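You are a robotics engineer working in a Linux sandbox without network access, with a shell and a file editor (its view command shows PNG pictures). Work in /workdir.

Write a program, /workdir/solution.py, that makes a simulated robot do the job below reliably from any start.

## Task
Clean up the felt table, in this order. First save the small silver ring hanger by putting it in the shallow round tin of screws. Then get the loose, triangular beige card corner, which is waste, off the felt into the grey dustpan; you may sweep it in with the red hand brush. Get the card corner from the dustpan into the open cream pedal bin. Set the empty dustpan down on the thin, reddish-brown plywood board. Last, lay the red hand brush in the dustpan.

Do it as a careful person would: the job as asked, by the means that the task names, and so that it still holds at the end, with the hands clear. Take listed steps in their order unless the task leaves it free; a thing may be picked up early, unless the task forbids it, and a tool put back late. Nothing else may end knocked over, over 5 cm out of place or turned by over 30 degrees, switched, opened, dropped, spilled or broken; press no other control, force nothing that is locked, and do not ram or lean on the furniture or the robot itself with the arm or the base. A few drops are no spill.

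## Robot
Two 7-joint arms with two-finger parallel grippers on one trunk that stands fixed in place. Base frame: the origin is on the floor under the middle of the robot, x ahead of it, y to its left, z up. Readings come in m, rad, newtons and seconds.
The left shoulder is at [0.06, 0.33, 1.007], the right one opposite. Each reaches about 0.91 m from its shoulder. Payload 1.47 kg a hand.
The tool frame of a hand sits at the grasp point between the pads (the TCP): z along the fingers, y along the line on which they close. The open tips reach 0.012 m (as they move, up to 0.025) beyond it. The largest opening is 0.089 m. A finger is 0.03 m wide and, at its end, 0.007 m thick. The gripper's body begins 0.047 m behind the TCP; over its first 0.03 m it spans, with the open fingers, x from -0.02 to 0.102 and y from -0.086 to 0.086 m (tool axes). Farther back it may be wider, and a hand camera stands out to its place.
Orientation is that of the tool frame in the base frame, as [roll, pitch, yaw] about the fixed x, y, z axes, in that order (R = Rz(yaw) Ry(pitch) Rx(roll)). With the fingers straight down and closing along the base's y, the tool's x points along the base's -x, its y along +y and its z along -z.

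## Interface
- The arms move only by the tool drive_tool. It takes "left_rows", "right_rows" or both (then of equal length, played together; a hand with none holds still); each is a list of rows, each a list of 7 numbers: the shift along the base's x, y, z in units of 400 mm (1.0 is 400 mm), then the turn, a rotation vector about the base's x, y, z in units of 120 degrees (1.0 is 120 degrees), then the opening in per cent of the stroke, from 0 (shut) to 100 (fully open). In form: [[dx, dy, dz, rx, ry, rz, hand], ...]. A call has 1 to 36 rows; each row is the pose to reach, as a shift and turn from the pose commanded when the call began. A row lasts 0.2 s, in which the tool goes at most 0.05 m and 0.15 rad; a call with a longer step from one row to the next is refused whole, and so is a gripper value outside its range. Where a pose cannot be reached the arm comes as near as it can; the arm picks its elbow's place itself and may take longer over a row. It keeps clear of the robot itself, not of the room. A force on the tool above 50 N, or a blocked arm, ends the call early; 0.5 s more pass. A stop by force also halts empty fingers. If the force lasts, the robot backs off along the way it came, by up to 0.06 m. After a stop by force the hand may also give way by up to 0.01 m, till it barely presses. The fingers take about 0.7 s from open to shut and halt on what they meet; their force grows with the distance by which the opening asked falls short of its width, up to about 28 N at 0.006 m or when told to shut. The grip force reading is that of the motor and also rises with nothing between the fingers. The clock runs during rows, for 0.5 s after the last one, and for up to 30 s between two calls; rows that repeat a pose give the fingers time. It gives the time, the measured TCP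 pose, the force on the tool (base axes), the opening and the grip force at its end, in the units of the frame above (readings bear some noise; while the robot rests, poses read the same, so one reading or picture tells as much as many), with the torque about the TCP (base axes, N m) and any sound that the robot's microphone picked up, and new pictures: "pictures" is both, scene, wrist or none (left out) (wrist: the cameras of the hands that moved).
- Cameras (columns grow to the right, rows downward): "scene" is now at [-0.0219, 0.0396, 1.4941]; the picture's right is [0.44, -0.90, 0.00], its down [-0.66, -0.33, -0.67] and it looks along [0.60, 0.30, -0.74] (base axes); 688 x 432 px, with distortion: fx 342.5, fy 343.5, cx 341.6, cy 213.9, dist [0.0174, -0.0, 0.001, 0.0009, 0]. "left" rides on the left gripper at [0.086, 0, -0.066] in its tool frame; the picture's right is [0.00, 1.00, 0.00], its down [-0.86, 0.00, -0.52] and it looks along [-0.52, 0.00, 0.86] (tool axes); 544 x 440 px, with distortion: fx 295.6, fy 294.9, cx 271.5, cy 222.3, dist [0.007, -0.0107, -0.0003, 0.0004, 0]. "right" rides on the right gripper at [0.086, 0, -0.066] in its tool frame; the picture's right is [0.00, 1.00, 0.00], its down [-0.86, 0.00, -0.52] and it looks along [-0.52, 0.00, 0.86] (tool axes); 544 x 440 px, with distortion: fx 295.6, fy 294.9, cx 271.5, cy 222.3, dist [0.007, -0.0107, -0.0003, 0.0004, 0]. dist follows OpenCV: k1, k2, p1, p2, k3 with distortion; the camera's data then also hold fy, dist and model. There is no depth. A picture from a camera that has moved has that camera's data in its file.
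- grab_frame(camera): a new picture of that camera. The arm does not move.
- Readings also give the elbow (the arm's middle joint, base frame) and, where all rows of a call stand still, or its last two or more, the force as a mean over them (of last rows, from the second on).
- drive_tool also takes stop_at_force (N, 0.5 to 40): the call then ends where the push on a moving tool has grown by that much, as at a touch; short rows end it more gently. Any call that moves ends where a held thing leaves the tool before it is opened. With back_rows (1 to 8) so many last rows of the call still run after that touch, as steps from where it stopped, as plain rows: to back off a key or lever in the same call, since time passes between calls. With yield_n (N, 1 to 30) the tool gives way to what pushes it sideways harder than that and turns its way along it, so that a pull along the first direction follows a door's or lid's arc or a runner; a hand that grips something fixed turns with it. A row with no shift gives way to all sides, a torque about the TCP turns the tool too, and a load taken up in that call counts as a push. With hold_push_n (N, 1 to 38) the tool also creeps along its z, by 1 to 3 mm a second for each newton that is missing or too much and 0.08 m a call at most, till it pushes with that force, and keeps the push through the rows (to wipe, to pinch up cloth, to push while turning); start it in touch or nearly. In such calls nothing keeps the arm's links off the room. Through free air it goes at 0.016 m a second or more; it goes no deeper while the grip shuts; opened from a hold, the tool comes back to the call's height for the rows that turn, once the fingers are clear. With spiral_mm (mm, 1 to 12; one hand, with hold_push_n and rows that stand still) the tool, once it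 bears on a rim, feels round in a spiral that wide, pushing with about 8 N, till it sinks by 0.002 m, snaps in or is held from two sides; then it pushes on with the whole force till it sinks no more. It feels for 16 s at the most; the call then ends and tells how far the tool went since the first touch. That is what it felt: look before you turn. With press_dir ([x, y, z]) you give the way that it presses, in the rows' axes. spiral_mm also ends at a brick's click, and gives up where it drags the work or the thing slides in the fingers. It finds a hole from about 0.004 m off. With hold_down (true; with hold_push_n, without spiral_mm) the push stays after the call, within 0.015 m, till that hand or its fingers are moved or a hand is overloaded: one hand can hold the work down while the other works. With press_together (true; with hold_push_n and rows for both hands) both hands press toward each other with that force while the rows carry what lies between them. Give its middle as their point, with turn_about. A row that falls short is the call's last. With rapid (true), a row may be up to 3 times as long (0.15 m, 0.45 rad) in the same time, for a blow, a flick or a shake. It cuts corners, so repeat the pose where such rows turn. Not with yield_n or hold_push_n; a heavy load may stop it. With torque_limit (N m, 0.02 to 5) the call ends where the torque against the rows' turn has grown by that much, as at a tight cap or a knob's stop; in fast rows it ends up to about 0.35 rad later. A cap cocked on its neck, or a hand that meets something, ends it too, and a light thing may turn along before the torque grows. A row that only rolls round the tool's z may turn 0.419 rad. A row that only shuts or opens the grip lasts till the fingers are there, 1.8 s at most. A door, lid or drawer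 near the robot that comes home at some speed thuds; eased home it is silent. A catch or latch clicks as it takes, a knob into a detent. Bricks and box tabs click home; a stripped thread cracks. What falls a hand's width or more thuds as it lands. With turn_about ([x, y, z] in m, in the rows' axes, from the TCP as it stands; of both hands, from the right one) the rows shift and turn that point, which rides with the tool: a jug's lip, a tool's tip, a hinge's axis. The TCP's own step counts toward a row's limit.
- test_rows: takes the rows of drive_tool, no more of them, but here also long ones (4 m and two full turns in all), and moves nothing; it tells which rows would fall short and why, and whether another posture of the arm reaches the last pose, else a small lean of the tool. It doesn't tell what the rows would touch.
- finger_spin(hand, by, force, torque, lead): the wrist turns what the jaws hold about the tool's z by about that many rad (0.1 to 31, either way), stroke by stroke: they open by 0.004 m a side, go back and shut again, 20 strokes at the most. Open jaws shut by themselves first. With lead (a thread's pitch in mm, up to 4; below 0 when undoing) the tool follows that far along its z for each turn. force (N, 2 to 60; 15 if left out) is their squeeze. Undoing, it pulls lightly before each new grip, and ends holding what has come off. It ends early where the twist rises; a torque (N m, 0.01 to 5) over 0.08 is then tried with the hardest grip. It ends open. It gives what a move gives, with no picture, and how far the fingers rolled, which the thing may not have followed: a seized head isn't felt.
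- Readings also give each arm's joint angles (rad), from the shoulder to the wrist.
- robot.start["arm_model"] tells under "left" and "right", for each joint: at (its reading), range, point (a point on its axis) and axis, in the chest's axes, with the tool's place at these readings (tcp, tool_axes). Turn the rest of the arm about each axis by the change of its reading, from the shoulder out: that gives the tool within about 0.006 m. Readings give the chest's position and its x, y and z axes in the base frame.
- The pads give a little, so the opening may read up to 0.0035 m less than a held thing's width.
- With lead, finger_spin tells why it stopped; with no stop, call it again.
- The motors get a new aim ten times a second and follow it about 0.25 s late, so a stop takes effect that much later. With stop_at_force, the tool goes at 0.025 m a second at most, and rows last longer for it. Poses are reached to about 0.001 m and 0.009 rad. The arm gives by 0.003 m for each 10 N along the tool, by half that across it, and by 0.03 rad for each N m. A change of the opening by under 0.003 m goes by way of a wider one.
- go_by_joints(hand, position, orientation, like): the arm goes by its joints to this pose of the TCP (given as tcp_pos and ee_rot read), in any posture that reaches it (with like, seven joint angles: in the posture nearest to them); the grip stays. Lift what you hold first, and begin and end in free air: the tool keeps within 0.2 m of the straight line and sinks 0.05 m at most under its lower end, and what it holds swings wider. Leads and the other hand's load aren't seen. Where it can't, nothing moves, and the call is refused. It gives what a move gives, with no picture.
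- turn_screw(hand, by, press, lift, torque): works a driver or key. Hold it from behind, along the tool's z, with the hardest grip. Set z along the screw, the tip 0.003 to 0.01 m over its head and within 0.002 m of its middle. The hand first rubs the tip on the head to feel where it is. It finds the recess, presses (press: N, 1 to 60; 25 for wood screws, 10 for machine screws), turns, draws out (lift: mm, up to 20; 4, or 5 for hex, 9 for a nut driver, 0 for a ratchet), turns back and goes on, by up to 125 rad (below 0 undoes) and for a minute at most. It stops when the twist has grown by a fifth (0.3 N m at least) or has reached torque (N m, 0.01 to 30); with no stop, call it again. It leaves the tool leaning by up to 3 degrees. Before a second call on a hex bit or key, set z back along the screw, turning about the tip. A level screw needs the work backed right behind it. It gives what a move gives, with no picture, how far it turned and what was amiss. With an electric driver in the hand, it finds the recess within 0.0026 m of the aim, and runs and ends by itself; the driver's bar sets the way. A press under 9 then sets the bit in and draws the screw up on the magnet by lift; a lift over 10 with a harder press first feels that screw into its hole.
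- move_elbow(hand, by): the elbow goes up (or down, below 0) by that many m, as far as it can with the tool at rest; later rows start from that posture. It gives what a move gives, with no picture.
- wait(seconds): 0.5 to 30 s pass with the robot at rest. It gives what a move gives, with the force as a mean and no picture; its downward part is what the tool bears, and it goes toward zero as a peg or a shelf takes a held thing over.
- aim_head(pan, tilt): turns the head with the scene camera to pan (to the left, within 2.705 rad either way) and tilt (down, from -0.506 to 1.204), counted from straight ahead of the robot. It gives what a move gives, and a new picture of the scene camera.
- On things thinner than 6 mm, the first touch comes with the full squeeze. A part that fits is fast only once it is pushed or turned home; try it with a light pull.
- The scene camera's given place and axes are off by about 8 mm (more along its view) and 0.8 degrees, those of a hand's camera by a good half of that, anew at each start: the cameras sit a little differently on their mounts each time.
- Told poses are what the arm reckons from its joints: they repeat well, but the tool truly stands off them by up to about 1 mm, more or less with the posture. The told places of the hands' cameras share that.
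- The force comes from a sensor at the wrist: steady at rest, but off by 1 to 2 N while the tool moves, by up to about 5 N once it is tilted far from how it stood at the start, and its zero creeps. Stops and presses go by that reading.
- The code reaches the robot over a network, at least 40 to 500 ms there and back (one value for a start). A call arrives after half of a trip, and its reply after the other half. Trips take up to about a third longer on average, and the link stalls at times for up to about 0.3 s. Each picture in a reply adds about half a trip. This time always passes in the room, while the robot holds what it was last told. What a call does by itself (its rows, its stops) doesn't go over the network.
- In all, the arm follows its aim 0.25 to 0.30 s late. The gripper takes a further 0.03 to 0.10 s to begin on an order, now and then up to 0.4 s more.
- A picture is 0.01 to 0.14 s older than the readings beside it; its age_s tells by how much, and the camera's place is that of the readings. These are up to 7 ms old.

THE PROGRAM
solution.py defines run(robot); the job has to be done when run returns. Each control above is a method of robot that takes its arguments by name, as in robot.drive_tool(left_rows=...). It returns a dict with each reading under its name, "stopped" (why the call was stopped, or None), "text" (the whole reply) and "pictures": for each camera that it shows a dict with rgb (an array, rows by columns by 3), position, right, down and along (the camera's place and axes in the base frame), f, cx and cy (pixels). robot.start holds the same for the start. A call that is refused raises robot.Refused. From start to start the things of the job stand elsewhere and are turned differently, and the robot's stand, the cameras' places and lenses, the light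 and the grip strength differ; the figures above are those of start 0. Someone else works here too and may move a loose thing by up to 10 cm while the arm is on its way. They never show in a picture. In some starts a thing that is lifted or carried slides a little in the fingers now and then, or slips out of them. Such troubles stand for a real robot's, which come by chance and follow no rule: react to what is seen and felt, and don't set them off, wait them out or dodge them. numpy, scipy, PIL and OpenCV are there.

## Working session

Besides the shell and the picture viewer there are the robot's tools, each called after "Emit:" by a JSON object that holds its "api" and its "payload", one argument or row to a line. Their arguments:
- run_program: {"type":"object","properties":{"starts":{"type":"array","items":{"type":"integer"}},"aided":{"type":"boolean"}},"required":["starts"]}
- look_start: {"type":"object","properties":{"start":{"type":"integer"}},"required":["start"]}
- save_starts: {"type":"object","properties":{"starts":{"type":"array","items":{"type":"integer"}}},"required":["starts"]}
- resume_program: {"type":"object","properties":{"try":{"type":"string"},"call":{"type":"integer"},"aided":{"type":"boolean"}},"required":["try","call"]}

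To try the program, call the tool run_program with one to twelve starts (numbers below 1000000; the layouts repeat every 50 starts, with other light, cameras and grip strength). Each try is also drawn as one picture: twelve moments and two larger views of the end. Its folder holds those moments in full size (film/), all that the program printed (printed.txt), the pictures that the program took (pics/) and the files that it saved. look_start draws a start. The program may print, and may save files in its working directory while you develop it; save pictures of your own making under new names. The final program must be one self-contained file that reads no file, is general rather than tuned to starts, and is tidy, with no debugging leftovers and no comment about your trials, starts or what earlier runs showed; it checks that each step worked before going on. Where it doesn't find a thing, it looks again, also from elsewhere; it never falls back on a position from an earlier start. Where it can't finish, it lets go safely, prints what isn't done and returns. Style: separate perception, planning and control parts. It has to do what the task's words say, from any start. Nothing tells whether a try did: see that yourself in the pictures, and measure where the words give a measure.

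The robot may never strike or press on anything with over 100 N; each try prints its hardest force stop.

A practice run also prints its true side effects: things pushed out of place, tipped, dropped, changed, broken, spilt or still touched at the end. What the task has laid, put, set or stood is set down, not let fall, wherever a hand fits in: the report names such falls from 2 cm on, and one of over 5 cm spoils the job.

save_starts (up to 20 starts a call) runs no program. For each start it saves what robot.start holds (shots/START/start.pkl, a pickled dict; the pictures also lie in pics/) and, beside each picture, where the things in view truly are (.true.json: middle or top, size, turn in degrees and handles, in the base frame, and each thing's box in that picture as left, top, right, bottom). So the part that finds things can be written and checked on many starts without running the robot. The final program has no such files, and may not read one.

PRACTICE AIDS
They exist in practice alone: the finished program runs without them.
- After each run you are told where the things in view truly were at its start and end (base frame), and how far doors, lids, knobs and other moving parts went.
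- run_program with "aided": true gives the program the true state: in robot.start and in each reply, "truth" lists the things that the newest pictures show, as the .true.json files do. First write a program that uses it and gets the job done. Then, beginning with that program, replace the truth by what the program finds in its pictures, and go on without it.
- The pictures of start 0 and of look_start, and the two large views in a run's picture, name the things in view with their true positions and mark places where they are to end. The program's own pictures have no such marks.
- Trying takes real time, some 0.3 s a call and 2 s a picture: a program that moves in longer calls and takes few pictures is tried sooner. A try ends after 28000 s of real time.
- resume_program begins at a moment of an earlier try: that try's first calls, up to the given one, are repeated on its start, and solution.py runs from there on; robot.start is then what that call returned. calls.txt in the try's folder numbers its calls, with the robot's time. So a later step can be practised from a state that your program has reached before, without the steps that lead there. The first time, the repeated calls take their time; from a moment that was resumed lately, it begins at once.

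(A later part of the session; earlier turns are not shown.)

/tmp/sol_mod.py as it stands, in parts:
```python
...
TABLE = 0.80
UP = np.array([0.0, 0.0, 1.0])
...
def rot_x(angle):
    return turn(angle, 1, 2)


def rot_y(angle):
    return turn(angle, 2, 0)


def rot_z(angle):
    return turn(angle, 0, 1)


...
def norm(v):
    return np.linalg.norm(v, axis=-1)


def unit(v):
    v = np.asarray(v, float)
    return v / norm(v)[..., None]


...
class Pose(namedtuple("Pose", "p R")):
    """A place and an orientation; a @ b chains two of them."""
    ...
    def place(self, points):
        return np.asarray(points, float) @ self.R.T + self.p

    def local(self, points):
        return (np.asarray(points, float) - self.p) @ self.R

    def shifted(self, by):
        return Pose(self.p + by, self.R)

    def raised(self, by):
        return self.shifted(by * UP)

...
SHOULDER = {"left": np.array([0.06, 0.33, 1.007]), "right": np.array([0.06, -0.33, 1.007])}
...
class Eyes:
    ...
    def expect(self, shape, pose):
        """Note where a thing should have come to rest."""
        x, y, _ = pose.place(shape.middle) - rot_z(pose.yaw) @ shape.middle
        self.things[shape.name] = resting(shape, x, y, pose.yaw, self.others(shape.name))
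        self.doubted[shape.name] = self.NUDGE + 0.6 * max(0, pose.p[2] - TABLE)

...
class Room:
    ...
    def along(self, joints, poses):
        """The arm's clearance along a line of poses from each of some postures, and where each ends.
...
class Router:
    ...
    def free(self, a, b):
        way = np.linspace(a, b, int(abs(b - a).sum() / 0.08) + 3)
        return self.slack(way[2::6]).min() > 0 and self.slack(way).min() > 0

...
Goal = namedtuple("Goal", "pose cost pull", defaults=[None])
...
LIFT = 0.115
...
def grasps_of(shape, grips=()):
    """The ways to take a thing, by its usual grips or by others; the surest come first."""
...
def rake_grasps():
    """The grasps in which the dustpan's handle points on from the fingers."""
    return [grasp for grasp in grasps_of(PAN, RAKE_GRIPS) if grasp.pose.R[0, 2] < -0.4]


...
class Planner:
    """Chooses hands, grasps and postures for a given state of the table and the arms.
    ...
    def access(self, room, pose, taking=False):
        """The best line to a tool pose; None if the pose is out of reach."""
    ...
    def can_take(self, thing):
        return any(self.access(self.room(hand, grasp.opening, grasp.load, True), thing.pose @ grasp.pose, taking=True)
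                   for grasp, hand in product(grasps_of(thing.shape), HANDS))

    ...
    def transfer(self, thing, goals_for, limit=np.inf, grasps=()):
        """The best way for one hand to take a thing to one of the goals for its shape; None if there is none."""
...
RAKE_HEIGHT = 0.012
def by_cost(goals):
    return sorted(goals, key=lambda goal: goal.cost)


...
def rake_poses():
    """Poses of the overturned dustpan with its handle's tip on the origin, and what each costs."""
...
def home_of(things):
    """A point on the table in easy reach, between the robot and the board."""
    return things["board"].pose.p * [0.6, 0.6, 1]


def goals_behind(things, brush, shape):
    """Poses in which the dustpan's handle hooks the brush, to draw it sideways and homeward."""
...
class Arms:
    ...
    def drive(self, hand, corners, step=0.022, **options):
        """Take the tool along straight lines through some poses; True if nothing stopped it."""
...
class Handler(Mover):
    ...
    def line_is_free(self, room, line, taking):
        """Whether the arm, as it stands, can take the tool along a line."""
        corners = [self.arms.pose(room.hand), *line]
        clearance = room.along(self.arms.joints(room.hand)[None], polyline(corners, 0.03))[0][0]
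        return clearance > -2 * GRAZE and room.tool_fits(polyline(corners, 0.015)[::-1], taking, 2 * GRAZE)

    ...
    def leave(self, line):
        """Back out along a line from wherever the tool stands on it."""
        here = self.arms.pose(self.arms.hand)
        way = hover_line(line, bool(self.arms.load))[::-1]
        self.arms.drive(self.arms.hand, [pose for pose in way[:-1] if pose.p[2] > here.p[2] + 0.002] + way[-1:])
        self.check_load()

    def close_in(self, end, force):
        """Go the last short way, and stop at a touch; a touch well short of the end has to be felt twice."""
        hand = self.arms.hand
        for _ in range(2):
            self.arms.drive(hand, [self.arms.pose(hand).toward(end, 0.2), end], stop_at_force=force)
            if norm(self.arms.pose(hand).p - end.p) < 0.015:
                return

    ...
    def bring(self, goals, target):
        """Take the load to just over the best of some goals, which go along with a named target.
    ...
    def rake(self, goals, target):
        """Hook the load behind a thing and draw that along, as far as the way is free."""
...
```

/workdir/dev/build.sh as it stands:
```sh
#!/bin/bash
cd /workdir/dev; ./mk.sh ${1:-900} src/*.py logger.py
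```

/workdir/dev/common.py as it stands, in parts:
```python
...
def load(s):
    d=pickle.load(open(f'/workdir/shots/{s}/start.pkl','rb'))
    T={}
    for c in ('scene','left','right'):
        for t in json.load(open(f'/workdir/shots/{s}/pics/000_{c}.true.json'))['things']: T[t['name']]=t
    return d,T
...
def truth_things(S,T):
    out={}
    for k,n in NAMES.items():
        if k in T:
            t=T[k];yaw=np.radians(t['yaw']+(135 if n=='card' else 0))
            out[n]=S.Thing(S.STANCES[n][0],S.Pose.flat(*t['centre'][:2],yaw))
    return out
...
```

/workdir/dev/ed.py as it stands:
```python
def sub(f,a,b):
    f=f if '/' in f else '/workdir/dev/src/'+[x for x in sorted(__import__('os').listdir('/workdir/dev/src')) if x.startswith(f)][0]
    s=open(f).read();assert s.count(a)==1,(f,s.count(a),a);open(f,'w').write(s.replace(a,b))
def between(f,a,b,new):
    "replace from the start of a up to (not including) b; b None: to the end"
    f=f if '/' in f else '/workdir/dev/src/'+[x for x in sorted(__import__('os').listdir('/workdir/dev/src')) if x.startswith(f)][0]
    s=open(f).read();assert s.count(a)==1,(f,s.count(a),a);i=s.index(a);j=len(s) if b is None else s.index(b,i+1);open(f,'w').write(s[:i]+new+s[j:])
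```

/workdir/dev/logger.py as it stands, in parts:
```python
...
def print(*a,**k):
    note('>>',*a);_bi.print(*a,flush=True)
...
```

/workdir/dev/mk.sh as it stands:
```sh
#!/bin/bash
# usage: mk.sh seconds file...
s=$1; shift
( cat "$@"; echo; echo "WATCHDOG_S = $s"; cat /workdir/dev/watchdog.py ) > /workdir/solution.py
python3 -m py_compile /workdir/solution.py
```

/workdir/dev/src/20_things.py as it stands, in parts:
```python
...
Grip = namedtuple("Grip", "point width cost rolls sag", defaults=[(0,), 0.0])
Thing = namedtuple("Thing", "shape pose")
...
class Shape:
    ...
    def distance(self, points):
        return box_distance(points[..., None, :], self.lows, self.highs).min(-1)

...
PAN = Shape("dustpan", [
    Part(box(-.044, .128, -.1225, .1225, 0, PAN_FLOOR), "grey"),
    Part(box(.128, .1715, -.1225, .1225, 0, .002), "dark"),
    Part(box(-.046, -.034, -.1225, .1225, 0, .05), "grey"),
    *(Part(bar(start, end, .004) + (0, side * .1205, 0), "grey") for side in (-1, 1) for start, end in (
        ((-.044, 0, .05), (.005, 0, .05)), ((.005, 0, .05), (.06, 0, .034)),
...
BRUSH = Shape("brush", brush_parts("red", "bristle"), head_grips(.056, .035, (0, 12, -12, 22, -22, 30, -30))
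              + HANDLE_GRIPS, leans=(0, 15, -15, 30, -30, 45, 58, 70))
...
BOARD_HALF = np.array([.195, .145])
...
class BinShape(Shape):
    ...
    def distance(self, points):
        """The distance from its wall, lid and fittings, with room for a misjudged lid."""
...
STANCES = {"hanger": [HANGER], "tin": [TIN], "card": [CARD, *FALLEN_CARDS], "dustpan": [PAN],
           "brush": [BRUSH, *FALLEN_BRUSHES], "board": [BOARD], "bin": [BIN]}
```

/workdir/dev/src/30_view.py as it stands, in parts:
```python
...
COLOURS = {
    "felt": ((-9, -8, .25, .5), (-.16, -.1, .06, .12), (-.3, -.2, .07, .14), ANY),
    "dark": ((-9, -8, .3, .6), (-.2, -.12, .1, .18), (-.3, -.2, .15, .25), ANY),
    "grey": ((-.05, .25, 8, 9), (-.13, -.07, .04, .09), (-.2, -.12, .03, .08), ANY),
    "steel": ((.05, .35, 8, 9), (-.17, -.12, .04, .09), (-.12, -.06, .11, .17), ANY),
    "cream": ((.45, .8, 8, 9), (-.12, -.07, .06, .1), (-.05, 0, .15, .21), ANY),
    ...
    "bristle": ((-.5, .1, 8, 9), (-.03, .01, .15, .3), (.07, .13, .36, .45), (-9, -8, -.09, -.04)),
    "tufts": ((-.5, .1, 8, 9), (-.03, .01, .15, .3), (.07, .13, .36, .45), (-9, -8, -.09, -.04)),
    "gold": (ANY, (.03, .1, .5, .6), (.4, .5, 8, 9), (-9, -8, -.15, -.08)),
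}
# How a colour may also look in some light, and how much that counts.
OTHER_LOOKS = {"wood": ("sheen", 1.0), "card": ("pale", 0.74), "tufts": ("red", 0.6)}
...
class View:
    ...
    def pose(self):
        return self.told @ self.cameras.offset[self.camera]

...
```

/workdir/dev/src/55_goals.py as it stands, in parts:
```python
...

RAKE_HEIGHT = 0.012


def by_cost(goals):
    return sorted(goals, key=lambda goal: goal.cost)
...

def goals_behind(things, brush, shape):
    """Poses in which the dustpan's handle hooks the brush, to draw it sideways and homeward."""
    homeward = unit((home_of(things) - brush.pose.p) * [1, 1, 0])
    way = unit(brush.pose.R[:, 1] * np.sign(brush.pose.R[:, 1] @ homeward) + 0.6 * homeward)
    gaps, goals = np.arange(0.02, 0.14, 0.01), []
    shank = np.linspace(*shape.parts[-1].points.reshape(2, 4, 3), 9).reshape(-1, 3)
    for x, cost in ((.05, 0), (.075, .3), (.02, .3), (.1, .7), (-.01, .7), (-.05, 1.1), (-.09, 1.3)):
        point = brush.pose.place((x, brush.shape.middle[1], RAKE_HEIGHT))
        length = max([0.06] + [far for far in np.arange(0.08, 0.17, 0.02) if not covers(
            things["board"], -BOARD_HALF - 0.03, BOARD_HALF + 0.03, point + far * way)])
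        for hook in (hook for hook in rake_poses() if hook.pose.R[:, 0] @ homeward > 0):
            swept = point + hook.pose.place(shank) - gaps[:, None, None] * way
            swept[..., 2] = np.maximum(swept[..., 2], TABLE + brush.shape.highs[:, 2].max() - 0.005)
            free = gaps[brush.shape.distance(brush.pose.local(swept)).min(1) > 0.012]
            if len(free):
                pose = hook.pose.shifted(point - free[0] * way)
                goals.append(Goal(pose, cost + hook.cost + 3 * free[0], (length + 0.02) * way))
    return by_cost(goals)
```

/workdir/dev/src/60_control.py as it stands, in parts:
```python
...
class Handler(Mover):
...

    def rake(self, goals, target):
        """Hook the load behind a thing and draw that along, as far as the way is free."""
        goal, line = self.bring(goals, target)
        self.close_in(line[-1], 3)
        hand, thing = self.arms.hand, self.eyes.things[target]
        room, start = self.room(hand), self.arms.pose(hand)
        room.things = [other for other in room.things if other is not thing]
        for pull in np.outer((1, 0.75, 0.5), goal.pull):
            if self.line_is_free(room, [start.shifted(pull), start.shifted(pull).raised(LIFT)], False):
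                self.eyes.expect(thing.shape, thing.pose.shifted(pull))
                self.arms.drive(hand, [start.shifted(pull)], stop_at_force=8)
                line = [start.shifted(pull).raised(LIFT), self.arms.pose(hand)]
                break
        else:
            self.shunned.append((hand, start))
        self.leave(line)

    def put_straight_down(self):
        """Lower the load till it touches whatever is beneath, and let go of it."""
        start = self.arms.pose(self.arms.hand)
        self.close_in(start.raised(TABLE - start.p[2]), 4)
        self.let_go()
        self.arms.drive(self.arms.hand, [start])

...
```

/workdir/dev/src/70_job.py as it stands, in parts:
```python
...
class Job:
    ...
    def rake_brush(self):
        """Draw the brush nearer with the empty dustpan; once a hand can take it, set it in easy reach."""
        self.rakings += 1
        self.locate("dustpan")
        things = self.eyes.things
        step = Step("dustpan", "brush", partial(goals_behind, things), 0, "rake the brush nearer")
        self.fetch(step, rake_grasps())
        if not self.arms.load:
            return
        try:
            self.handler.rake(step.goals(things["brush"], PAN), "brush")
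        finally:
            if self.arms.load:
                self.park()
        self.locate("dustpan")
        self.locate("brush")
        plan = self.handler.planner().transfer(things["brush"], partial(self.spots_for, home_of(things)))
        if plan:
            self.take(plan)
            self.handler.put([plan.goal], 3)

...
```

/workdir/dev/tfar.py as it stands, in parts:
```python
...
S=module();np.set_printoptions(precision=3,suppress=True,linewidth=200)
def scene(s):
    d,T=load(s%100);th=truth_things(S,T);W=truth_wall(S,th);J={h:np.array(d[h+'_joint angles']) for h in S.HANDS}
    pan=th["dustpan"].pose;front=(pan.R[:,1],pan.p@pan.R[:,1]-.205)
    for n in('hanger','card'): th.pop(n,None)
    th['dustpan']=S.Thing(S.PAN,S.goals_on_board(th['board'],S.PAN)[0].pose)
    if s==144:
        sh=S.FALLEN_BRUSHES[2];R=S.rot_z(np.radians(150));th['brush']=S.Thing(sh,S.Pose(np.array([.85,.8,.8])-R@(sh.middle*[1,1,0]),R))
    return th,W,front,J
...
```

```bash
cd /workdir/dev; python3 - <<'E'
from ed import *
sub('30','''    "tufts": ((-.5, .1, 8, 9), (-.03, .01, .15, .3), (.07, .13, .36, .45), (-9, -8, -.09, -.04)),
''','')
sub('30','''# How a colour may also look''','''COLOURS["tufts"] = COLOURS["bristle"]
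# How a colour may also look''')
between('55','def goals_behind(',None,'''def pull_length(things, brush, way):
    """How far the brush can be drawn one way before it meets the board."""
    points = brush.pose.place(brush.shape.skin)
    for far in np.arange(0.06, 0.16, 0.02):
        if (abs(things["board"].pose.local(points + far * way)[:, :2]) < BOARD_HALF - 0.01).all(1).any():
            return far
    return 0.16


def hooking_goals(things, brush, homeward, hooks):
    """Poses of the rake beside the brush, from which it rolls the brush sideways."""
    side = brush.pose.R[:, 1] * np.sign(brush.pose.R[:, 1] @ homeward)
    way, gaps = unit(side + 0.6 * homeward), np.arange(0.02, 0.14, 0.01)
    length = pull_length(things, brush, side)
    shank = np.linspace(*PAN.parts[-1].points.reshape(2, 4, 3), 9).reshape(-1, 3)
    for (x, cost), hook in product(HOOKING_PLACES, hooks):
        point = brush.pose.place((x, brush.shape.middle[1], RAKE_HEIGHT))
        swept = point + hook.pose.place(shank) - gaps[:, None, None] * way
        swept[..., 2] = np.maximum(swept[..., 2], TABLE + brush.shape.highs[:, 2].max() - 0.005)
        for gap in gaps[brush.shape.distance(brush.pose.local(swept)).min(1) > 0.012][:1]:
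            yield Goal(hook.pose.shifted(point - gap * way), cost + hook.cost + 3 * gap - 8 * length * side @ homeward,
                       (length + 0.02) * way)


def digging_goals(things, brush, homeward, hooks):
    """Poses of the rake over the bristles of a fallen brush, from which it digs in and drags the brush along."""
    ways = rot_z(np.radians(np.arange(-45, 46, 15))) @ homeward
    pull = max((pull_length(things, brush, way) * way for way in ways), key=lambda pull: pull @ homeward)
    low, high = brush.shape.lows[-1], brush.shape.highs[-1]
    dive = (high[2] - low[2] - RAKE_HEIGHT + 0.005) * UP
    for x, hook in product((0.04, 0.07, 0.1), hooks):
        point = brush.pose.place((x, (low[1] + high[1]) / 2, high[2] + 0.005))
        yield Goal(hook.pose.shifted(point), 0.2 + hook.cost - 8 * pull @ homeward, pull - dive)


def rake_goals(things, brush, shape):
    """Poses from which the dustpan's handle draws the brush homeward."""
    homeward = unit((home_of(things) - brush.pose.p) * [1, 1, 0])
    hooks = [hook for hook in rake_poses() if hook.pose.R[:, 0] @ homeward > 0]
    goals = list(hooking_goals(things, brush, homeward, hooks))
    if brush.shape is not BRUSH:
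        goals += digging_goals(things, brush, homeward, hooks)
    least = min(goal.cost for goal in goals)
    return by_cost(goal._replace(cost=goal.cost - least) for goal in goals)
''')
sub('55','RAKE_HEIGHT = 0.012\n','''RAKE_HEIGHT = 0.012
# Places along the brush at which it may be hooked, and what each costs.
HOOKING_PLACES = ((.05, 0), (.075, .3), (.02, .3), (.1, .7), (-.01, .7), (-.05, 1.1), (-.09, 1.3))
''')
sub('70','partial(goals_behind, things)','partial(rake_goals, things)')
between('60','    def rake(self','    def put_straight_down','''    def rake(self, goals, target):
        """Lower the load behind or into a thing and draw that along, as far as the way is free."""
        goal, line = self.bring(goals, target)
        hand, thing, dive = self.arms.hand, self.eyes.things[target], goal.pull[2]
        self.close_in(line[-1].raised(dive), 3)
        room, start = self.room(hand), self.arms.pose(hand)
        room.things = [other for other in room.things if other is not thing]
        for pull in np.outer((1, 0.75, 0.5), goal.pull - dive * UP):
            if self.line_is_free(room, [start.shifted(pull), start.shifted(pull).raised(LIFT)], False):
                self.eyes.expect(thing.shape, thing.pose.shifted(pull))
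                self.arms.drive(hand, [start.shifted(pull)], stop_at_force=8)
                line = [start.shifted(pull).raised(LIFT), self.arms.pose(hand)]
                break
        else:
            self.shunned.append((hand, line[-1]))
        self.leave(line)

''')
E
cat > trake5.py <<'E'
from tfar import *
for s,k,x,y,yaw in eval(sys.argv[1]):
    th,W,front,J=scene(s);sh=S.STANCES['brush'][k];R=S.rot_z(np.radians(yaw));br=th['brush']=S.Thing(sh,S.Pose(np.array([x,y,.8])-R@(sh.middle*[1,1,0]),R))
    th['dustpan']=truth_things(S,load(s)[1])['dustpan']
    P=S.Planner(th,W,front,J);t=time.time();print((s,k,x,y,yaw),'can take',P.can_take(br),end=' ')
    G=S.rake_goals(th,br,S.PAN);print('  goals',len(G),'%.1fs'%(time.time()-t));t=time.time()
    x=P.transfer(th['dustpan'],lambda sh:G,grasps=S.rake_grasps())
    if not x: print('  none %.1fs'%(time.time()-t));continue
    tip=x.goal.pose.place((-.1715,0,.055));tool=x.goal.pose@x.grasp.pose
    print('  ',x.hand,'cost %.1f goal %.1f'%(x.cost,x.goal.cost),'grasp',x.grasp.pose.p,x.grasp.pose.R[:,2],'tip',tip,br.pose.local(tip),'pull',x.goal.pull,'handle dir',-x.goal.pose.R[:,0],'tool',tool.p,tool.R[:,2],'%.1fs'%(time.time()-t))
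E
OMP_NUM_THREADS=1 timeout 500 python3 trake5.py "[(46,0,1.053,.453,-167),(46,3,1.074,.353,-167),(46,1,1.065,.40,-167),(46,2,1.065,.40,-167),(46,3,.95,.34,-175),(46,3,.92,.34,-175),(44,3,.85,.8,150)]"
```

```text
(46, 0, 1.053, 0.453, -167) can take False   goals 1890 0.6s
   left cost 1.8 goal 0.2 grasp [ 0.035 -0.12   0.035] [-0.5    0.    -0.866] tip [1.016 0.492 0.822] [ 0.029 -0.046  0.022] pull [-0.03  -0.157  0.   ] handle dir [ 0.797  0.14  -0.588] tool [0.9   0.358 0.984] [0.844 0.376 0.383] 6.7s
(46, 3, 1.074, 0.353, -167) can take False   goals 2700 0.4s
   left cost 1.1 goal 0.0 grasp [ 0.035 -0.12   0.035] [-0.5    0.    -0.866] tip [1.007 0.337 0.882] [0.07  0.    0.082] pull [-0.16   0.005 -0.047] handle dir [ 0.708  0.125 -0.695] tool [0.895 0.195 1.04 ] [0.947 0.167 0.276] 4.0s
(46, 1, 1.065, 0.4, -167) can take False   goals 2700 0.4s
   left cost 1.1 goal 0.0 grasp [ 0.035 -0.12   0.035] [-0.5    0.    -0.866] tip [0.974 0.364 0.847] [ 0.1   -0.023  0.047] pull [-0.155 -0.039 -0.029] handle dir [ 0.708  0.125 -0.695] tool [0.862 0.221 1.005] [0.947 0.167 0.276] 3.1s
(46, 2, 1.065, 0.4, -167) can take False   goals 2700 0.5s
   left cost 1.2 goal 0.0 grasp [ 0.035 -0.12   0.035] [-0.5    0.    -0.866] tip [0.967 0.393 0.847] [0.1   0.023 0.047] pull [-0.15  -0.056 -0.029] handle dir [ 0.708  0.125 -0.695] tool [0.855 0.251 1.005] [0.947 0.167 0.276] 4.7s
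(46, 3, 0.95, 0.34, -175) can take False   goals 2700 0.3s
   right cost 0.7 goal 0.0 grasp [0.035 0.12  0.035] [-0.5    0.    -0.866] tip [0.851 0.332 0.882] [ 0.1   -0.     0.082] pull [-0.16  -0.01  -0.047] handle dir [ 0.246  0.676 -0.695] tool [0.692 0.246 1.04 ] [0.329 0.903 0.276] 1.8s
(46, 3, 0.92, 0.34, -175) can take False   goals 2700 0.3s
   right cost 0.6 goal 0.0 grasp [0.035 0.12  0.035] [-0.5    0.    -0.866] tip [0.821 0.332 0.882] [ 0.1   -0.     0.082] pull [-0.159 -0.015 -0.047] handle dir [ 0.125  0.708 -0.695] tool [0.679 0.22  1.04 ] [0.167 0.947 0.276] 2.0s
(44, 3, 0.85, 0.8, 150) can take False   goals 2700 0.3s
   left cost 0.7 goal 0.0 grasp [0.035 0.12  0.035] [-0.5    0.    -0.866] tip [0.764 0.85  0.881] [ 0.1   -0.     0.081] pull [-0.124 -0.101 -0.047] handle dir [ 0.     0.616 -0.788] tool [0.643 0.738 1.056] [0.    0.99  0.139] 0.8s
```

```bash
cd /workdir/dev; cat > tmap.py <<'E'
from tfar import *
s=int(sys.argv[1])
for k,yaw in eval(sys.argv[2]):
    print('layout',s,'stance',k,'yaw',yaw,' cols y=.55...0.15')
    for x in np.arange(1.05,.69,-.05):
        row=''
        for y in np.arange(.55,.14,-.05):
            th,W,front,J=scene0=globals().get('scene0') or scene(s);th=dict(th);th.pop('dustpan');sh=S.STANCES['brush'][k];R=S.rot_z(np.radians(yaw));br=th['brush']=S.Thing(sh,S.Pose(np.array([x,y,.8])-R@(sh.middle*[1,1,0]),R))
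            row+=' T' if S.Planner(th,W,front,J).can_take(br) else ' .'
        print('%.2f'%x,row,flush=True)
E
(OMP_NUM_THREADS=1 timeout 500 python3 tmap.py 46 "[(3,-170),(1,-170),(0,-170)]" > /tmp/m46 &  OMP_NUM_THREADS=1 timeout 500 python3 tmap.py 0 "[(3,160),(1,160),(0,-100)]" > /tmp/m0; wait); paste /tmp/m46 /tmp/m0
```

```text
layout 46 stance 3 yaw -170  cols y=.55...0.15	layout 0 stance 3 yaw 160  cols y=.55...0.15
1.05  . . . . . T T T .	1.05  . . . . . . . T T
1.00  . . . T T T T T T	1.00  . . . . . . . T T
0.95  . . . . . T T T T	0.95  . . . . . . . T T
0.90  . . . . . T T T T	0.90  . . . . . . . T T
0.85  . . . . . . T T T	0.85  . . . . T T T T T
0.80  . . . . T T T T T	0.80  . . . . T T T T T
0.75  . . . . T T T T T	0.75  . . . . T T T T T
0.70  . . . . . T T T T	0.70  . . . . . . T T T
layout 46 stance 1 yaw -170  cols y=.55...0.15	layout 0 stance 1 yaw 160  cols y=.55...0.15
1.05  . . . . . T T T .	1.05  . . . . . . . T T
1.00  . . . . T T T T T	1.00  . . . . . . T T T
0.95  . . . . T T T T T	0.95  . . . . . . T T T
0.90  . . . . . T T T T	0.90  . . . . . . T T T
0.85  . . . . . T T T T	0.85  . . . . . T T T T
0.80  . . . . T T T T T	0.80  . . . . T T T T T
0.75  . . . . . T T T T	0.75  . . . . . T T T T
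0.70  . . . . . T T T T	0.70  . . . . T . T T T
layout 46 stance 0 yaw -170  cols y=.55...0.15	layout 0 stance 0 yaw -100  cols y=.55...0.15
1.05  . . . . T T T T T	1.05  . . . . . . . . .
1.00  . . . T T T T T T	1.00  . . . . . . . . .
0.95  . . . T T T T T T	0.95  . . . . . . T T T
0.90  . . . . T T T T T	0.90  . T T T T T T T T
0.85  . . . T T T T T T	0.85  . T T T T T T T T
0.80  . . T T T T T T T	0.80  . T T T T T T T T
0.75  . . T T T T T T T	0.75  . T T T T T T T T
0.70  . . . . . T T T T	0.70  . . T T T T T T T
```

```bash
cd /workdir/dev; ./build.sh 1500
```

```text
(no output)
```

Emit:
{"api": "run_program", "payload": {
  "starts": [46],
  "aided": true
}}

```text
start 46: the program ran to its end; ended at 744 s after 377 calls; force stops 0; side effects: none; picture: runs/050_start46/film.png
truly, at the start (base frame, m): picture hanger middle [0.64, 0.13, 0.807], turned 0.0 degrees; screw tin middle [0.592, -0.213, 0.807], turned 72.0 degrees; card corner middle [0.357, -0.211, 0.813], turned -168.0 degrees; dustpan middle [0.52, 0.038, 0.832], turned -90.0 degrees; pedal bin middle [0.495, 0.414, 0.972], turned -160.0 degrees; plywood backing board middle [0.871, 0.096, 0.802], turned -91.0 degrees; hand brush middle [1.053, 0.453, 0.839], turned -167.0 degrees; pedal bin lid middle [0.547, 0.275, 1.274], turned to 94.0 degrees (shut 0.0, open 94.0)
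truly, at the end (base frame, m): picture hanger middle [0.596, -0.213, 0.811], turned -74.0 degrees; screw tin middle [0.592, -0.213, 0.807], turned 72.0 degrees; dustpan middle [0.872, 0.101, 0.836], turned -91.0 degrees; pedal bin middle [0.495, 0.414, 0.972], turned -160.0 degrees; plywood backing board middle [0.871, 0.095, 0.802], turned -91.0 degrees; hand brush middle [1.075, 0.345, 0.83], turned -164.0 degrees; pedal bin lid middle [0.547, 0.275, 1.274], turned to 94.0 degrees (shut 0.0, open 94.0)
truly, parts that move: pedal bin lid turns from 0 (shut) to 94 (open) degrees: 94 at the start, 94 to 94 on the way, 94 at the end; stapler base turns from 170 (shut) to 0 (open) degrees: 0.2 at the start, 0.2 to 0.2 on the way, 0.2 at the end; pedal turns from 0 (shut) to 6 (open) degrees: -0 at the start, -0 to -0 on the way, -0 at the end; stapler handle turns from 0 (shut) to 8 (open) degrees: -0 at the start, -0 to -0 on the way, -0 at the end
RAKE
Trying again: something has moved.
RAKE
RAKE
RAKE
RAKE
relay brush direct 12.0 None 0s
Trying again: no hand can take the brush to the dustpan.
relay brush direct 12.0 None 0s
Trying again: no hand can take the brush to the dustpan.
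relay brush direct 12.0 None 0s
Trying again: no hand can take the brush to the dustpan.
relay brush direct 12.0 None 0s
Trying again: no hand can take the brush to the dustpan.
relay brush direct 12.0 None 0s
Trying again: no hand can take the brush to the dustpan.
relay brush direct 12.0 None 0s
Trying again: no hand can take the brush to the dustpan.
relay brush direct 12.0 None 0s
Trying again: no hand can take the brush to the dustpan.
relay brush direct 12.0 None 0s
Trying again: no hand can take the brush to the dustpan.
relay brush direct 12.0 None 0s
Trying again: no hand can take the brush to the dustpan.
relay brush direct 12.0 None 0s
Trying again: no hand can take the brush to the dustpan.
relay brush direct 12.0 None 0s
Trying again: no hand can take the brush to the dustpan.
relay brush direct 12.0 None 0s
Trying again: no hand can take the brush to the dustpan.
relay brush direct 12.0 None 0s
Trying again: no hand can take the brush to the dustpan.
relay brush direct 12.0 None 0s
Trying again: no hand can take the brush to the dustpan.
relay brush direct 12.0 None 0s
Trying again: no hand can take the brush to the dustpan.
relay brush direct 12.0 None 0s
Trying again: no hand can take the brush to the dustpan.
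relay brush direct 12.0 None 0s
Stopping: no hand can take the brush to the dustpan, and too much has gone wrong.
Not done: lay the brush in the dustpan.
```

```bash
cd /workdir; sed -n '128,$p' runs/050_start46/log.txt | awk '/===== put dustpan brush/{p=1} /===== put dustpan None/{p=0} p||/transfer l|transfer r|find brush[^N]*$|>>/' | grep -v " go_by\|grab_\|route\|find brush NO" | cut -c1-235 | head -60; grep -n "put dustpan brush" runs/050_start46/log.txt; head -3 runs/050_start46/calls.txt
```

```text
===== put dustpan brush
 96  192.6 drive l p[0.9   0.359 1.024] w0.0033 g25 F[ 0.2  0.3 -2.1]  [dustpan (0.891, 0.478, 0.98, -170.0, 141) rel[0.029 0.122 0.02 ]]
 98  196.4 drive l p[0.902 0.356 0.984] w0.0033 g25 F[ 0.2  0.3 -2.1]  [dustpan (0.892, 0.475, 0.94, -170.0, 141) rel[0.029 0.122 0.019]]
 99  203.6 drive l p[0.871 0.2   0.984] w0.0027 g25 F[ 0.1  2.3 -1.6]  [dustpan (0.861, 0.32, 0.942, -169.0, 142) rel[0.029 0.122 0.02 ]] [brush (1.075, 0.345, 0.831, -164.0, 177) rel[0.22  0.099 0.166]]
100  205.6 drive l p[0.873 0.198 1.098] w0.0033 g26 F[ 0.   0.  -2.5]  [dustpan (0.864, 0.317, 1.052, -171.0, 141) rel[0.03  0.123 0.02 ]]
  find brush*** 3/0
  transfer left c1.2 g0.0 x0.04 lean 30 roll 0 5.2s
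>> Trying again: something has moved.
  transfer left c0.8 g0.0 x0.04 lean 30 roll 0 2.6s
===== put dustpan brush
159  319.7 drive l p[0.8   0.288 1.079] w0.0033 g25 F[ 0.4  0.5 -1.1]  [dustpan (0.908, 0.23, 1.059, -130.0, 136) rel[ 0.026 -0.12   0.019]]
161  324.1 drive l p[0.799 0.289 1.017] w0.0033 g25 F[-0.4  0.3 -1.3] STOP stopped in row 5 (left hand): the force on the tool changed by as much as was asked; the commanded pose now li [dustpan (0.907, 0.231, 0.997, -130.0, 137) rel[ 
162  325.3 drive l p[0.799 0.289 1.016] w0.0033 g25 F[-0.6  0.1 -1. ] STOP stopped in row 2 (left hand): the force on the tool changed by as much as was asked; the commanded pose now li
163  330.9 drive l p[0.68  0.294 1.016] w0.0033 g26 F[-0.3  0.8 -2.2]  [dustpan (0.788, 0.237, 0.996, -130.0, 137) rel[ 0.026 -0.12   0.019]]
164  332.9 drive l p[0.679 0.294 1.131] w0.0033 g26 F[-0.1  0.6 -2.2]  [dustpan (0.788, 0.237, 1.112, -130.0, 138) rel[ 0.026 -0.12   0.019]]
  find brush*** 10/2
  transfer left c0.9 g0.0 x0.04 lean 30 roll 0 2.9s
===== put dustpan brush
209  415.5 drive l p[0.802 0.305 1.08 ] w0.0033 g26 F[-0.4  0.9 -1.8]  [dustpan (0.911, 0.248, 1.058, -130.0, 136) rel[ 0.028 -0.12   0.02 ]]
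211  419.8 drive l p[0.803 0.303 1.018] w0.0033 g25 F[-0.1  1.  -2.3] STOP stopped in row 5 (left hand): the force on the tool changed by as much as was asked; the commanded pose now li [dustpan (0.913, 0.248, 0.997, -130.0, 137) rel[ 
212  421.1 drive l p[0.802 0.303 1.016] w0.0033 g26 F[-0.2  0.5 -1.8] STOP stopped in row 2 (left hand): the force on the tool changed by as much as was asked; the commanded pose now li [dustpan (0.912, 0.249, 0.995, -130.0, 139) rel[ 
213  426.7 drive l p[0.683 0.309 1.016] w0.0033 g26 F[-0.2  0.7 -1.8]  [dustpan (0.793, 0.254, 0.995, -130.0, 139) rel[ 0.029 -0.12   0.021]]
214  428.7 drive l p[0.683 0.307 1.131] w0.0033 g26 F[-0.7  0.5 -2.1]  [dustpan (0.793, 0.252, 1.11, -130.0, 139) rel[ 0.028 -0.12   0.021]]
  find brush*** 10/-1
  transfer left c0.9 g0.0 x0.04 lean 30 roll 0 2.5s
===== put dustpan brush
259  513.0 drive l p[0.799 0.302 1.079] w0.0033 g26 F[-0.4  0.6 -1.5]  [dustpan (0.909, 0.246, 1.057, -130.0, 136) rel[ 0.029 -0.12   0.021]]
261  517.2 drive l p[0.799 0.302 1.02 ] w0.0033 g25 F[ 0.1  1.1 -0.9] STOP stopped in row 4 (left hand): the force on the tool changed by as much as was asked; the commanded pose now li [dustpan (0.909, 0.246, 0.998, -131.0, 136) rel[ 
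262  518.4 drive l p[0.799 0.301 1.018] w0.0033 g26 F[-0.4  1.1 -1.8] STOP stopped in row 2 (left hand): the force on the tool changed by as much as was asked; the commanded pose now li [dustpan (0.909, 0.246, 0.995, -130.0, 139) rel[ 
263  524.0 drive l p[0.679 0.307 1.019] w0.0033 g25 F[-0.4  1.1 -2. ]  [dustpan (0.789, 0.251, 0.997, -130.0, 139) rel[ 0.029 -0.12   0.021]]
264  526.2 drive l p[0.679 0.305 1.133] w0.0033 g26 F[-0.4  0.9 -1.7]  [dustpan (0.789, 0.249, 1.111, -130.0, 139) rel[ 0.029 -0.12   0.021]]
  find brush*** 5/-1
  transfer left c0.9 g0.0 x0.04 lean 30 roll 0 2.8s
===== put dustpan brush
308  608.5 drive l p[0.8   0.304 1.08 ] w0.0033 g26 F[-0.4  0.9 -1.9]  [dustpan (0.908, 0.248, 1.059, -130.0, 136) rel[ 0.027 -0.119  0.02 ]]
310  612.8 drive l p[0.8   0.304 1.017] w0.0033 g26 F[ 0.2  1.2 -2.1] STOP stopped in row 5 (left hand): the force on the tool changed by as much as was asked; the commanded pose now li [dustpan (0.909, 0.248, 0.997, -130.0, 138) rel[ 
311  614.5 drive l p[0.8   0.304 1.003] w0.0033 g25 F[-0.9  1.5 -0.6] STOP stopped in row 2 (left hand): the force on the tool changed by as much as was asked; the commanded pose now li [dustpan (0.91, 0.249, 0.983, -130.0, 138) rel[ 0
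312  620.1 drive l p[0.68  0.309 1.003] w0.0033 g26 F[-0.1  1.4 -1.7]  [dustpan (0.789, 0.252, 0.983, -130.0, 138) rel[ 0.027 -0.12   0.02 ]]
313  622.1 drive l p[0.68  0.308 1.117] w0.0033 g26 F[-0.3  1.  -2.1]  [dustpan (0.79, 0.251, 1.098, -131.0, 139) rel[ 0.027 -0.12   0.02 ]]
  find brush*** 13/4
  transfer right c1.5 g0.0 x0.04 lean 45 roll 0 2.2s
>> relay brush direct 12.0 None 0s
>> Trying again: no hand can take the brush to the dustpan.
>> relay brush direct 12.0 None 0s
>> Trying again: no hand can take the brush to the dustpan.
>> relay brush direct 12.0 None 0s
>> Trying again: no hand can take the brush to the dustpan.
>> relay brush direct 12.0 None 0s
>> Trying again: no hand can take the brush to the dustpan.
>> relay brush direct 12.0 None 0s
>> Trying again: no hand can take the brush to the dustpan.
>> relay brush direct 12.0 None 0s
>> Trying again: no hand can take the brush to the dustpan.
>> relay brush direct 12.0 None 0s
>> Trying again: no hand can take the brush to the dustpan.
>> relay brush direct 12.0 None 0s
>> Trying again: no hand can take the brush to the dustpan.
>> relay brush direct 12.0 None 0s
>> Trying again: no hand can take the brush to the dustpan.
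>> relay brush direct 12.0 None 0s
142:===== put dustpan brush
236:===== put dustpan brush
304:===== put dustpan brush
374:===== put dustpan brush
444:===== put dustpan brush
1 2.0 s aim_head
2 3.9 s aim_head
3 5.8 s aim_head
```

```bash
cd /workdir/dev; grep -n "" ../runs/050_start46/calls.txt | sed -n '108,120p'; sed -n '140,152p' ../runs/050_start46/log.txt | cut -c1-150; grep -n "robot.start" src/*.py; cat > trake6.py <<'E'
from tfar import *
from itertools import product
s=int(sys.argv[1]);th,W,front,J=scene(s);br=th['brush'];th['dustpan']=truth_things(S,load(s)[1])['dustpan']
P=S.Planner(th,W,front,J);PAN=S.PAN
grips=tuple(S.Grip((x,side*.1205,z),.004,0) for side in(-1,1) for x,z in((.03,.026),(.06,.02),(.09,.014)))
GR=[g for g in S.grasps_of(PAN,grips)];print(len(GR))
home=S.unit((S.home_of(th)-br.pose.p)*[1,1,0]);side=br.pose.R[:,1]*np.sign(br.pose.R[:,1]@home)
t0=time.time()
for bx,z in eval(sys.argv[2]):
    pt=br.pose.place((bx,0,z))-.04*side;found=[]
    for yaw,slope,roll in product(np.radians(np.arange(-20,101,15)),(20,28,36,44),(0,20,-20,45,-45,90,-90,180)):
        axes=S.rot_z(yaw+np.pi)@S.rot_y(-np.radians(slope))@S.rot_x(np.pi+np.radians(roll))
        tip,body=(p@axes.T for p in(PAN.parts[-1].points[4:],PAN.corners[:-8]));pose=S.Pose(pt-np.append(tip.mean(0)[:2],tip[:,2].min()),axes)
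        if body[:,2].min()+pose.p[2]<.815: continue
        for g in GR:
            tool=pose@g.pose
            if S.norm(tool.p-S.SHOULDER['left'])>.9 or g.pose.R[0,2]>.1: continue
            room=P.room('left',g.opening,g.load,True);room.things=[t for t in room.things if t is not br]
            w=P.access(room,tool)
            if w: found.append((round(float(w.costs.min()),1),round(np.degrees(yaw)),slope,roll,tuple(g.pose.p[:2].round(2)),round(np.degrees(np.arcsin(g.pose.R[0,2]))),'flip' if g.pose.R[1,1]<0 else ''))
    print(bx,z,pt,len(found),'%.0fs'%(time.time()-t0));[print('    ',f) for f in sorted(found)[:6]];sys.stdout.flush()
E
(OMP_NUM_THREADS=1 timeout 400 python3 trake6.py 0 "[(.05,.012),(0,.04),(-.05,.04),(-.1,.04)]" > /tmp/r0 2>&1 &) ; (OMP_NUM_THREADS=1 timeout 400 python3 trake6.py 46 "[(0,.012),(-.04,.04)]" > /tmp/r46 2>&1 &); sleep 45; cat /tmp/r0 /tmp/r46
```

```text
108:108 222.7 s drive_tool
109:109 224.0 s drive_tool
110:110 226.0 s drive_tool
111:111 226.2 s grab_frame
112:112 226.8 s grab_frame
113:113 228.8 s aim_head
114:114 231.2 s drive_tool
115:115 233.2 s go_by_joints
116:116 234.6 s go_by_joints
117:117 236.3 s go_by_joints
118:118 238.5 s go_by_joints
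119:119 240.0 s go_by_joints
120:120 241.6 s go_by_joints
 87  172.7 drive l p[0.399 0.002 0.836] w0.0027 g26 F[-0.5  0.6  0.4] 
 88  174.8 drive l p[0.398 0.003 0.95 ] w0.0033 g25 F[-0.2  1.1 -2.9]  [dustpan (0.518, 0.04, 0.944, -89.0, 1) rel[0.029 0.12  0.023]]
===== put dustpan brush
  route 2 0.03 [0.038 0.03 ] 0.2s
 89  177.9 go_by l p[0.535 0.04  1.004] w0.0033 g26 F[-0.7 -0.1 -2.8]  [dustpan (0.661, 0.032, 1.009, -110.0, 11) rel[0.028 0.121 0.023]]
 90  179.3 go_by l p[0.648 0.088 1.071] w0.0033 g26 F[-0.6  0.3 -2.5]  [dustpan (0.765, 0.043, 1.064, -131.0, 28) rel[0.028 0.12  0.023]]
 91  180.8 go_by l p[0.734 0.138 1.137] w0.0033 g26 F[-0.7  0.8 -2.5]  [dustpan (0.837, 0.079, 1.094, -157.0, 49) rel[0.027 0.121 0.022]]
 92  182.2 go_by l p[0.791 0.175 1.159] w0.0033 g26 F[-0.5  0.  -2.8]  [dustpan (0.869, 0.154, 1.062, 169.0, 85) rel[0.027 0.121 0.021]]
 93  183.5 go_by l p[0.832 0.195 1.145] w0.0033 g26 F[-0.8  0.4 -1.9]  [dustpan (0.871, 0.252, 1.038, 164.0, 120) rel[0.029 0.122 0.02 ]]
 94  184.9 go_by l p[0.855 0.234 1.098] w0.0033 g26 F[-0.1 -0.2 -2.4]  [dustpan (0.846, 0.353, 1.053, -170.0, 141) rel[0.03  0.122 0.02 ]]
 95    0.0 grab_ left [dustpan (0.845, 0.355, 1.054, -170.0, 141)]
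  find brush NO
 96  192.6 drive l p[0.9   0.359 1.024] w0.0033 g25 F[ 0.2  0.3 -2.1]  [dustpan (0.891, 0.478, 0.98, -170.0, 141) rel[0.029 0.122 0.02 ]]
src/40_eyes.py:76:        return [self.view(camera, picture) for camera, picture in self.arms.robot.start["pictures"].items()]
src/60_control.py:34:        self.robot, self.readings = robot, dict(robot.start)
74
0.05 0.012 [0.932 0.607 0.812] 207 12s
     (0.1, 85, 28, -20, (np.float64(0.1), np.float64(0.12)), -45, '')
     (0.1, 85, 28, -20, (np.float64(0.1), np.float64(0.12)), -45, 'flip')
     (0.1, 85, 36, -20, (np.float64(0.1), np.float64(0.12)), -30, 'flip')
     (0.2, 55, 36, -45, (np.float64(0.1), np.float64(-0.12)), -45, 'flip')
     (0.2, 55, 36, -20, (np.float64(0.1), np.float64(-0.12)), -45, '')
     (0.2, 55, 36, -20, (np.float64(0.1), np.float64(-0.12)), -45, 'flip')
0 0.04 [0.977 0.585 0.84 ] 274 29s
     (0.0, 70, 28, 0, (np.float64(0.07), np.float64(0.12)), -45, 'flip')
     (0.0, 70, 28, 0, (np.float64(0.1), np.float64(0.12)), -45, '')
     (0.0, 70, 28, 0, (np.float64(0.1), np.float64(0.12)), -45, 'flip')
     (0.1, 40, 28, 0, (np.float64(0.1), np.float64(-0.12)), -45, '')
     (0.1, 40, 28, 0, (np.float64(0.1), np.float64(-0.12)), -45, 'flip')
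     (0.1, 55, 36, 45, (np.float64(0.07), np.float64(0.12)), -45, '')
74
0 0.012 [1.044 0.492 0.812] 203 14s
     (0.1, 40, 36, 45, (np.float64(0.1), np.float64(0.12)), -45, 'flip')
     (0.2, 40, 44, 45, (np.float64(0.1), np.float64(0.12)), -30, '')
     (0.2, 55, 28, 0, (np.float64(0.1), np.float64(0.12)), -45, 'flip')
     (0.2, 55, 36, 20, (np.float64(0.07), np.float64(0.12)), -45, '')
     (0.2, 55, 36, 20, (np.float64(0.07), np.float64(0.12)), -45, 'flip')
     (0.2, 55, 36, 20, (np.float64(0.1), np.float64(0.12)), -45, '')
-0.04 0.04 [1.083 0.501 0.84 ] 110 25s
     (0.3, 40, 28, 45, (np.float64(0.1), np.float64(0.12)), -45, '')
     (0.4, 55, 28, 0, (np.float64(0.1), np.float64(0.12)), -45, '')
     (0.4, 55, 28, 0, (np.float64(0.1), np.float64(0.12)), -45, 'flip')
     (0.5, 40, 28, 45, (np.float64(0.1), np.float64(0.12)), -45, 'flip')
     (0.5, 55, 36, -90, (np.float64(0.1), np.float64(-0.12)), -30, 'flip')
     (0.6, 55, 36, -90, (np.float64(0.1), np.float64(-0.12)), -30, '')
```

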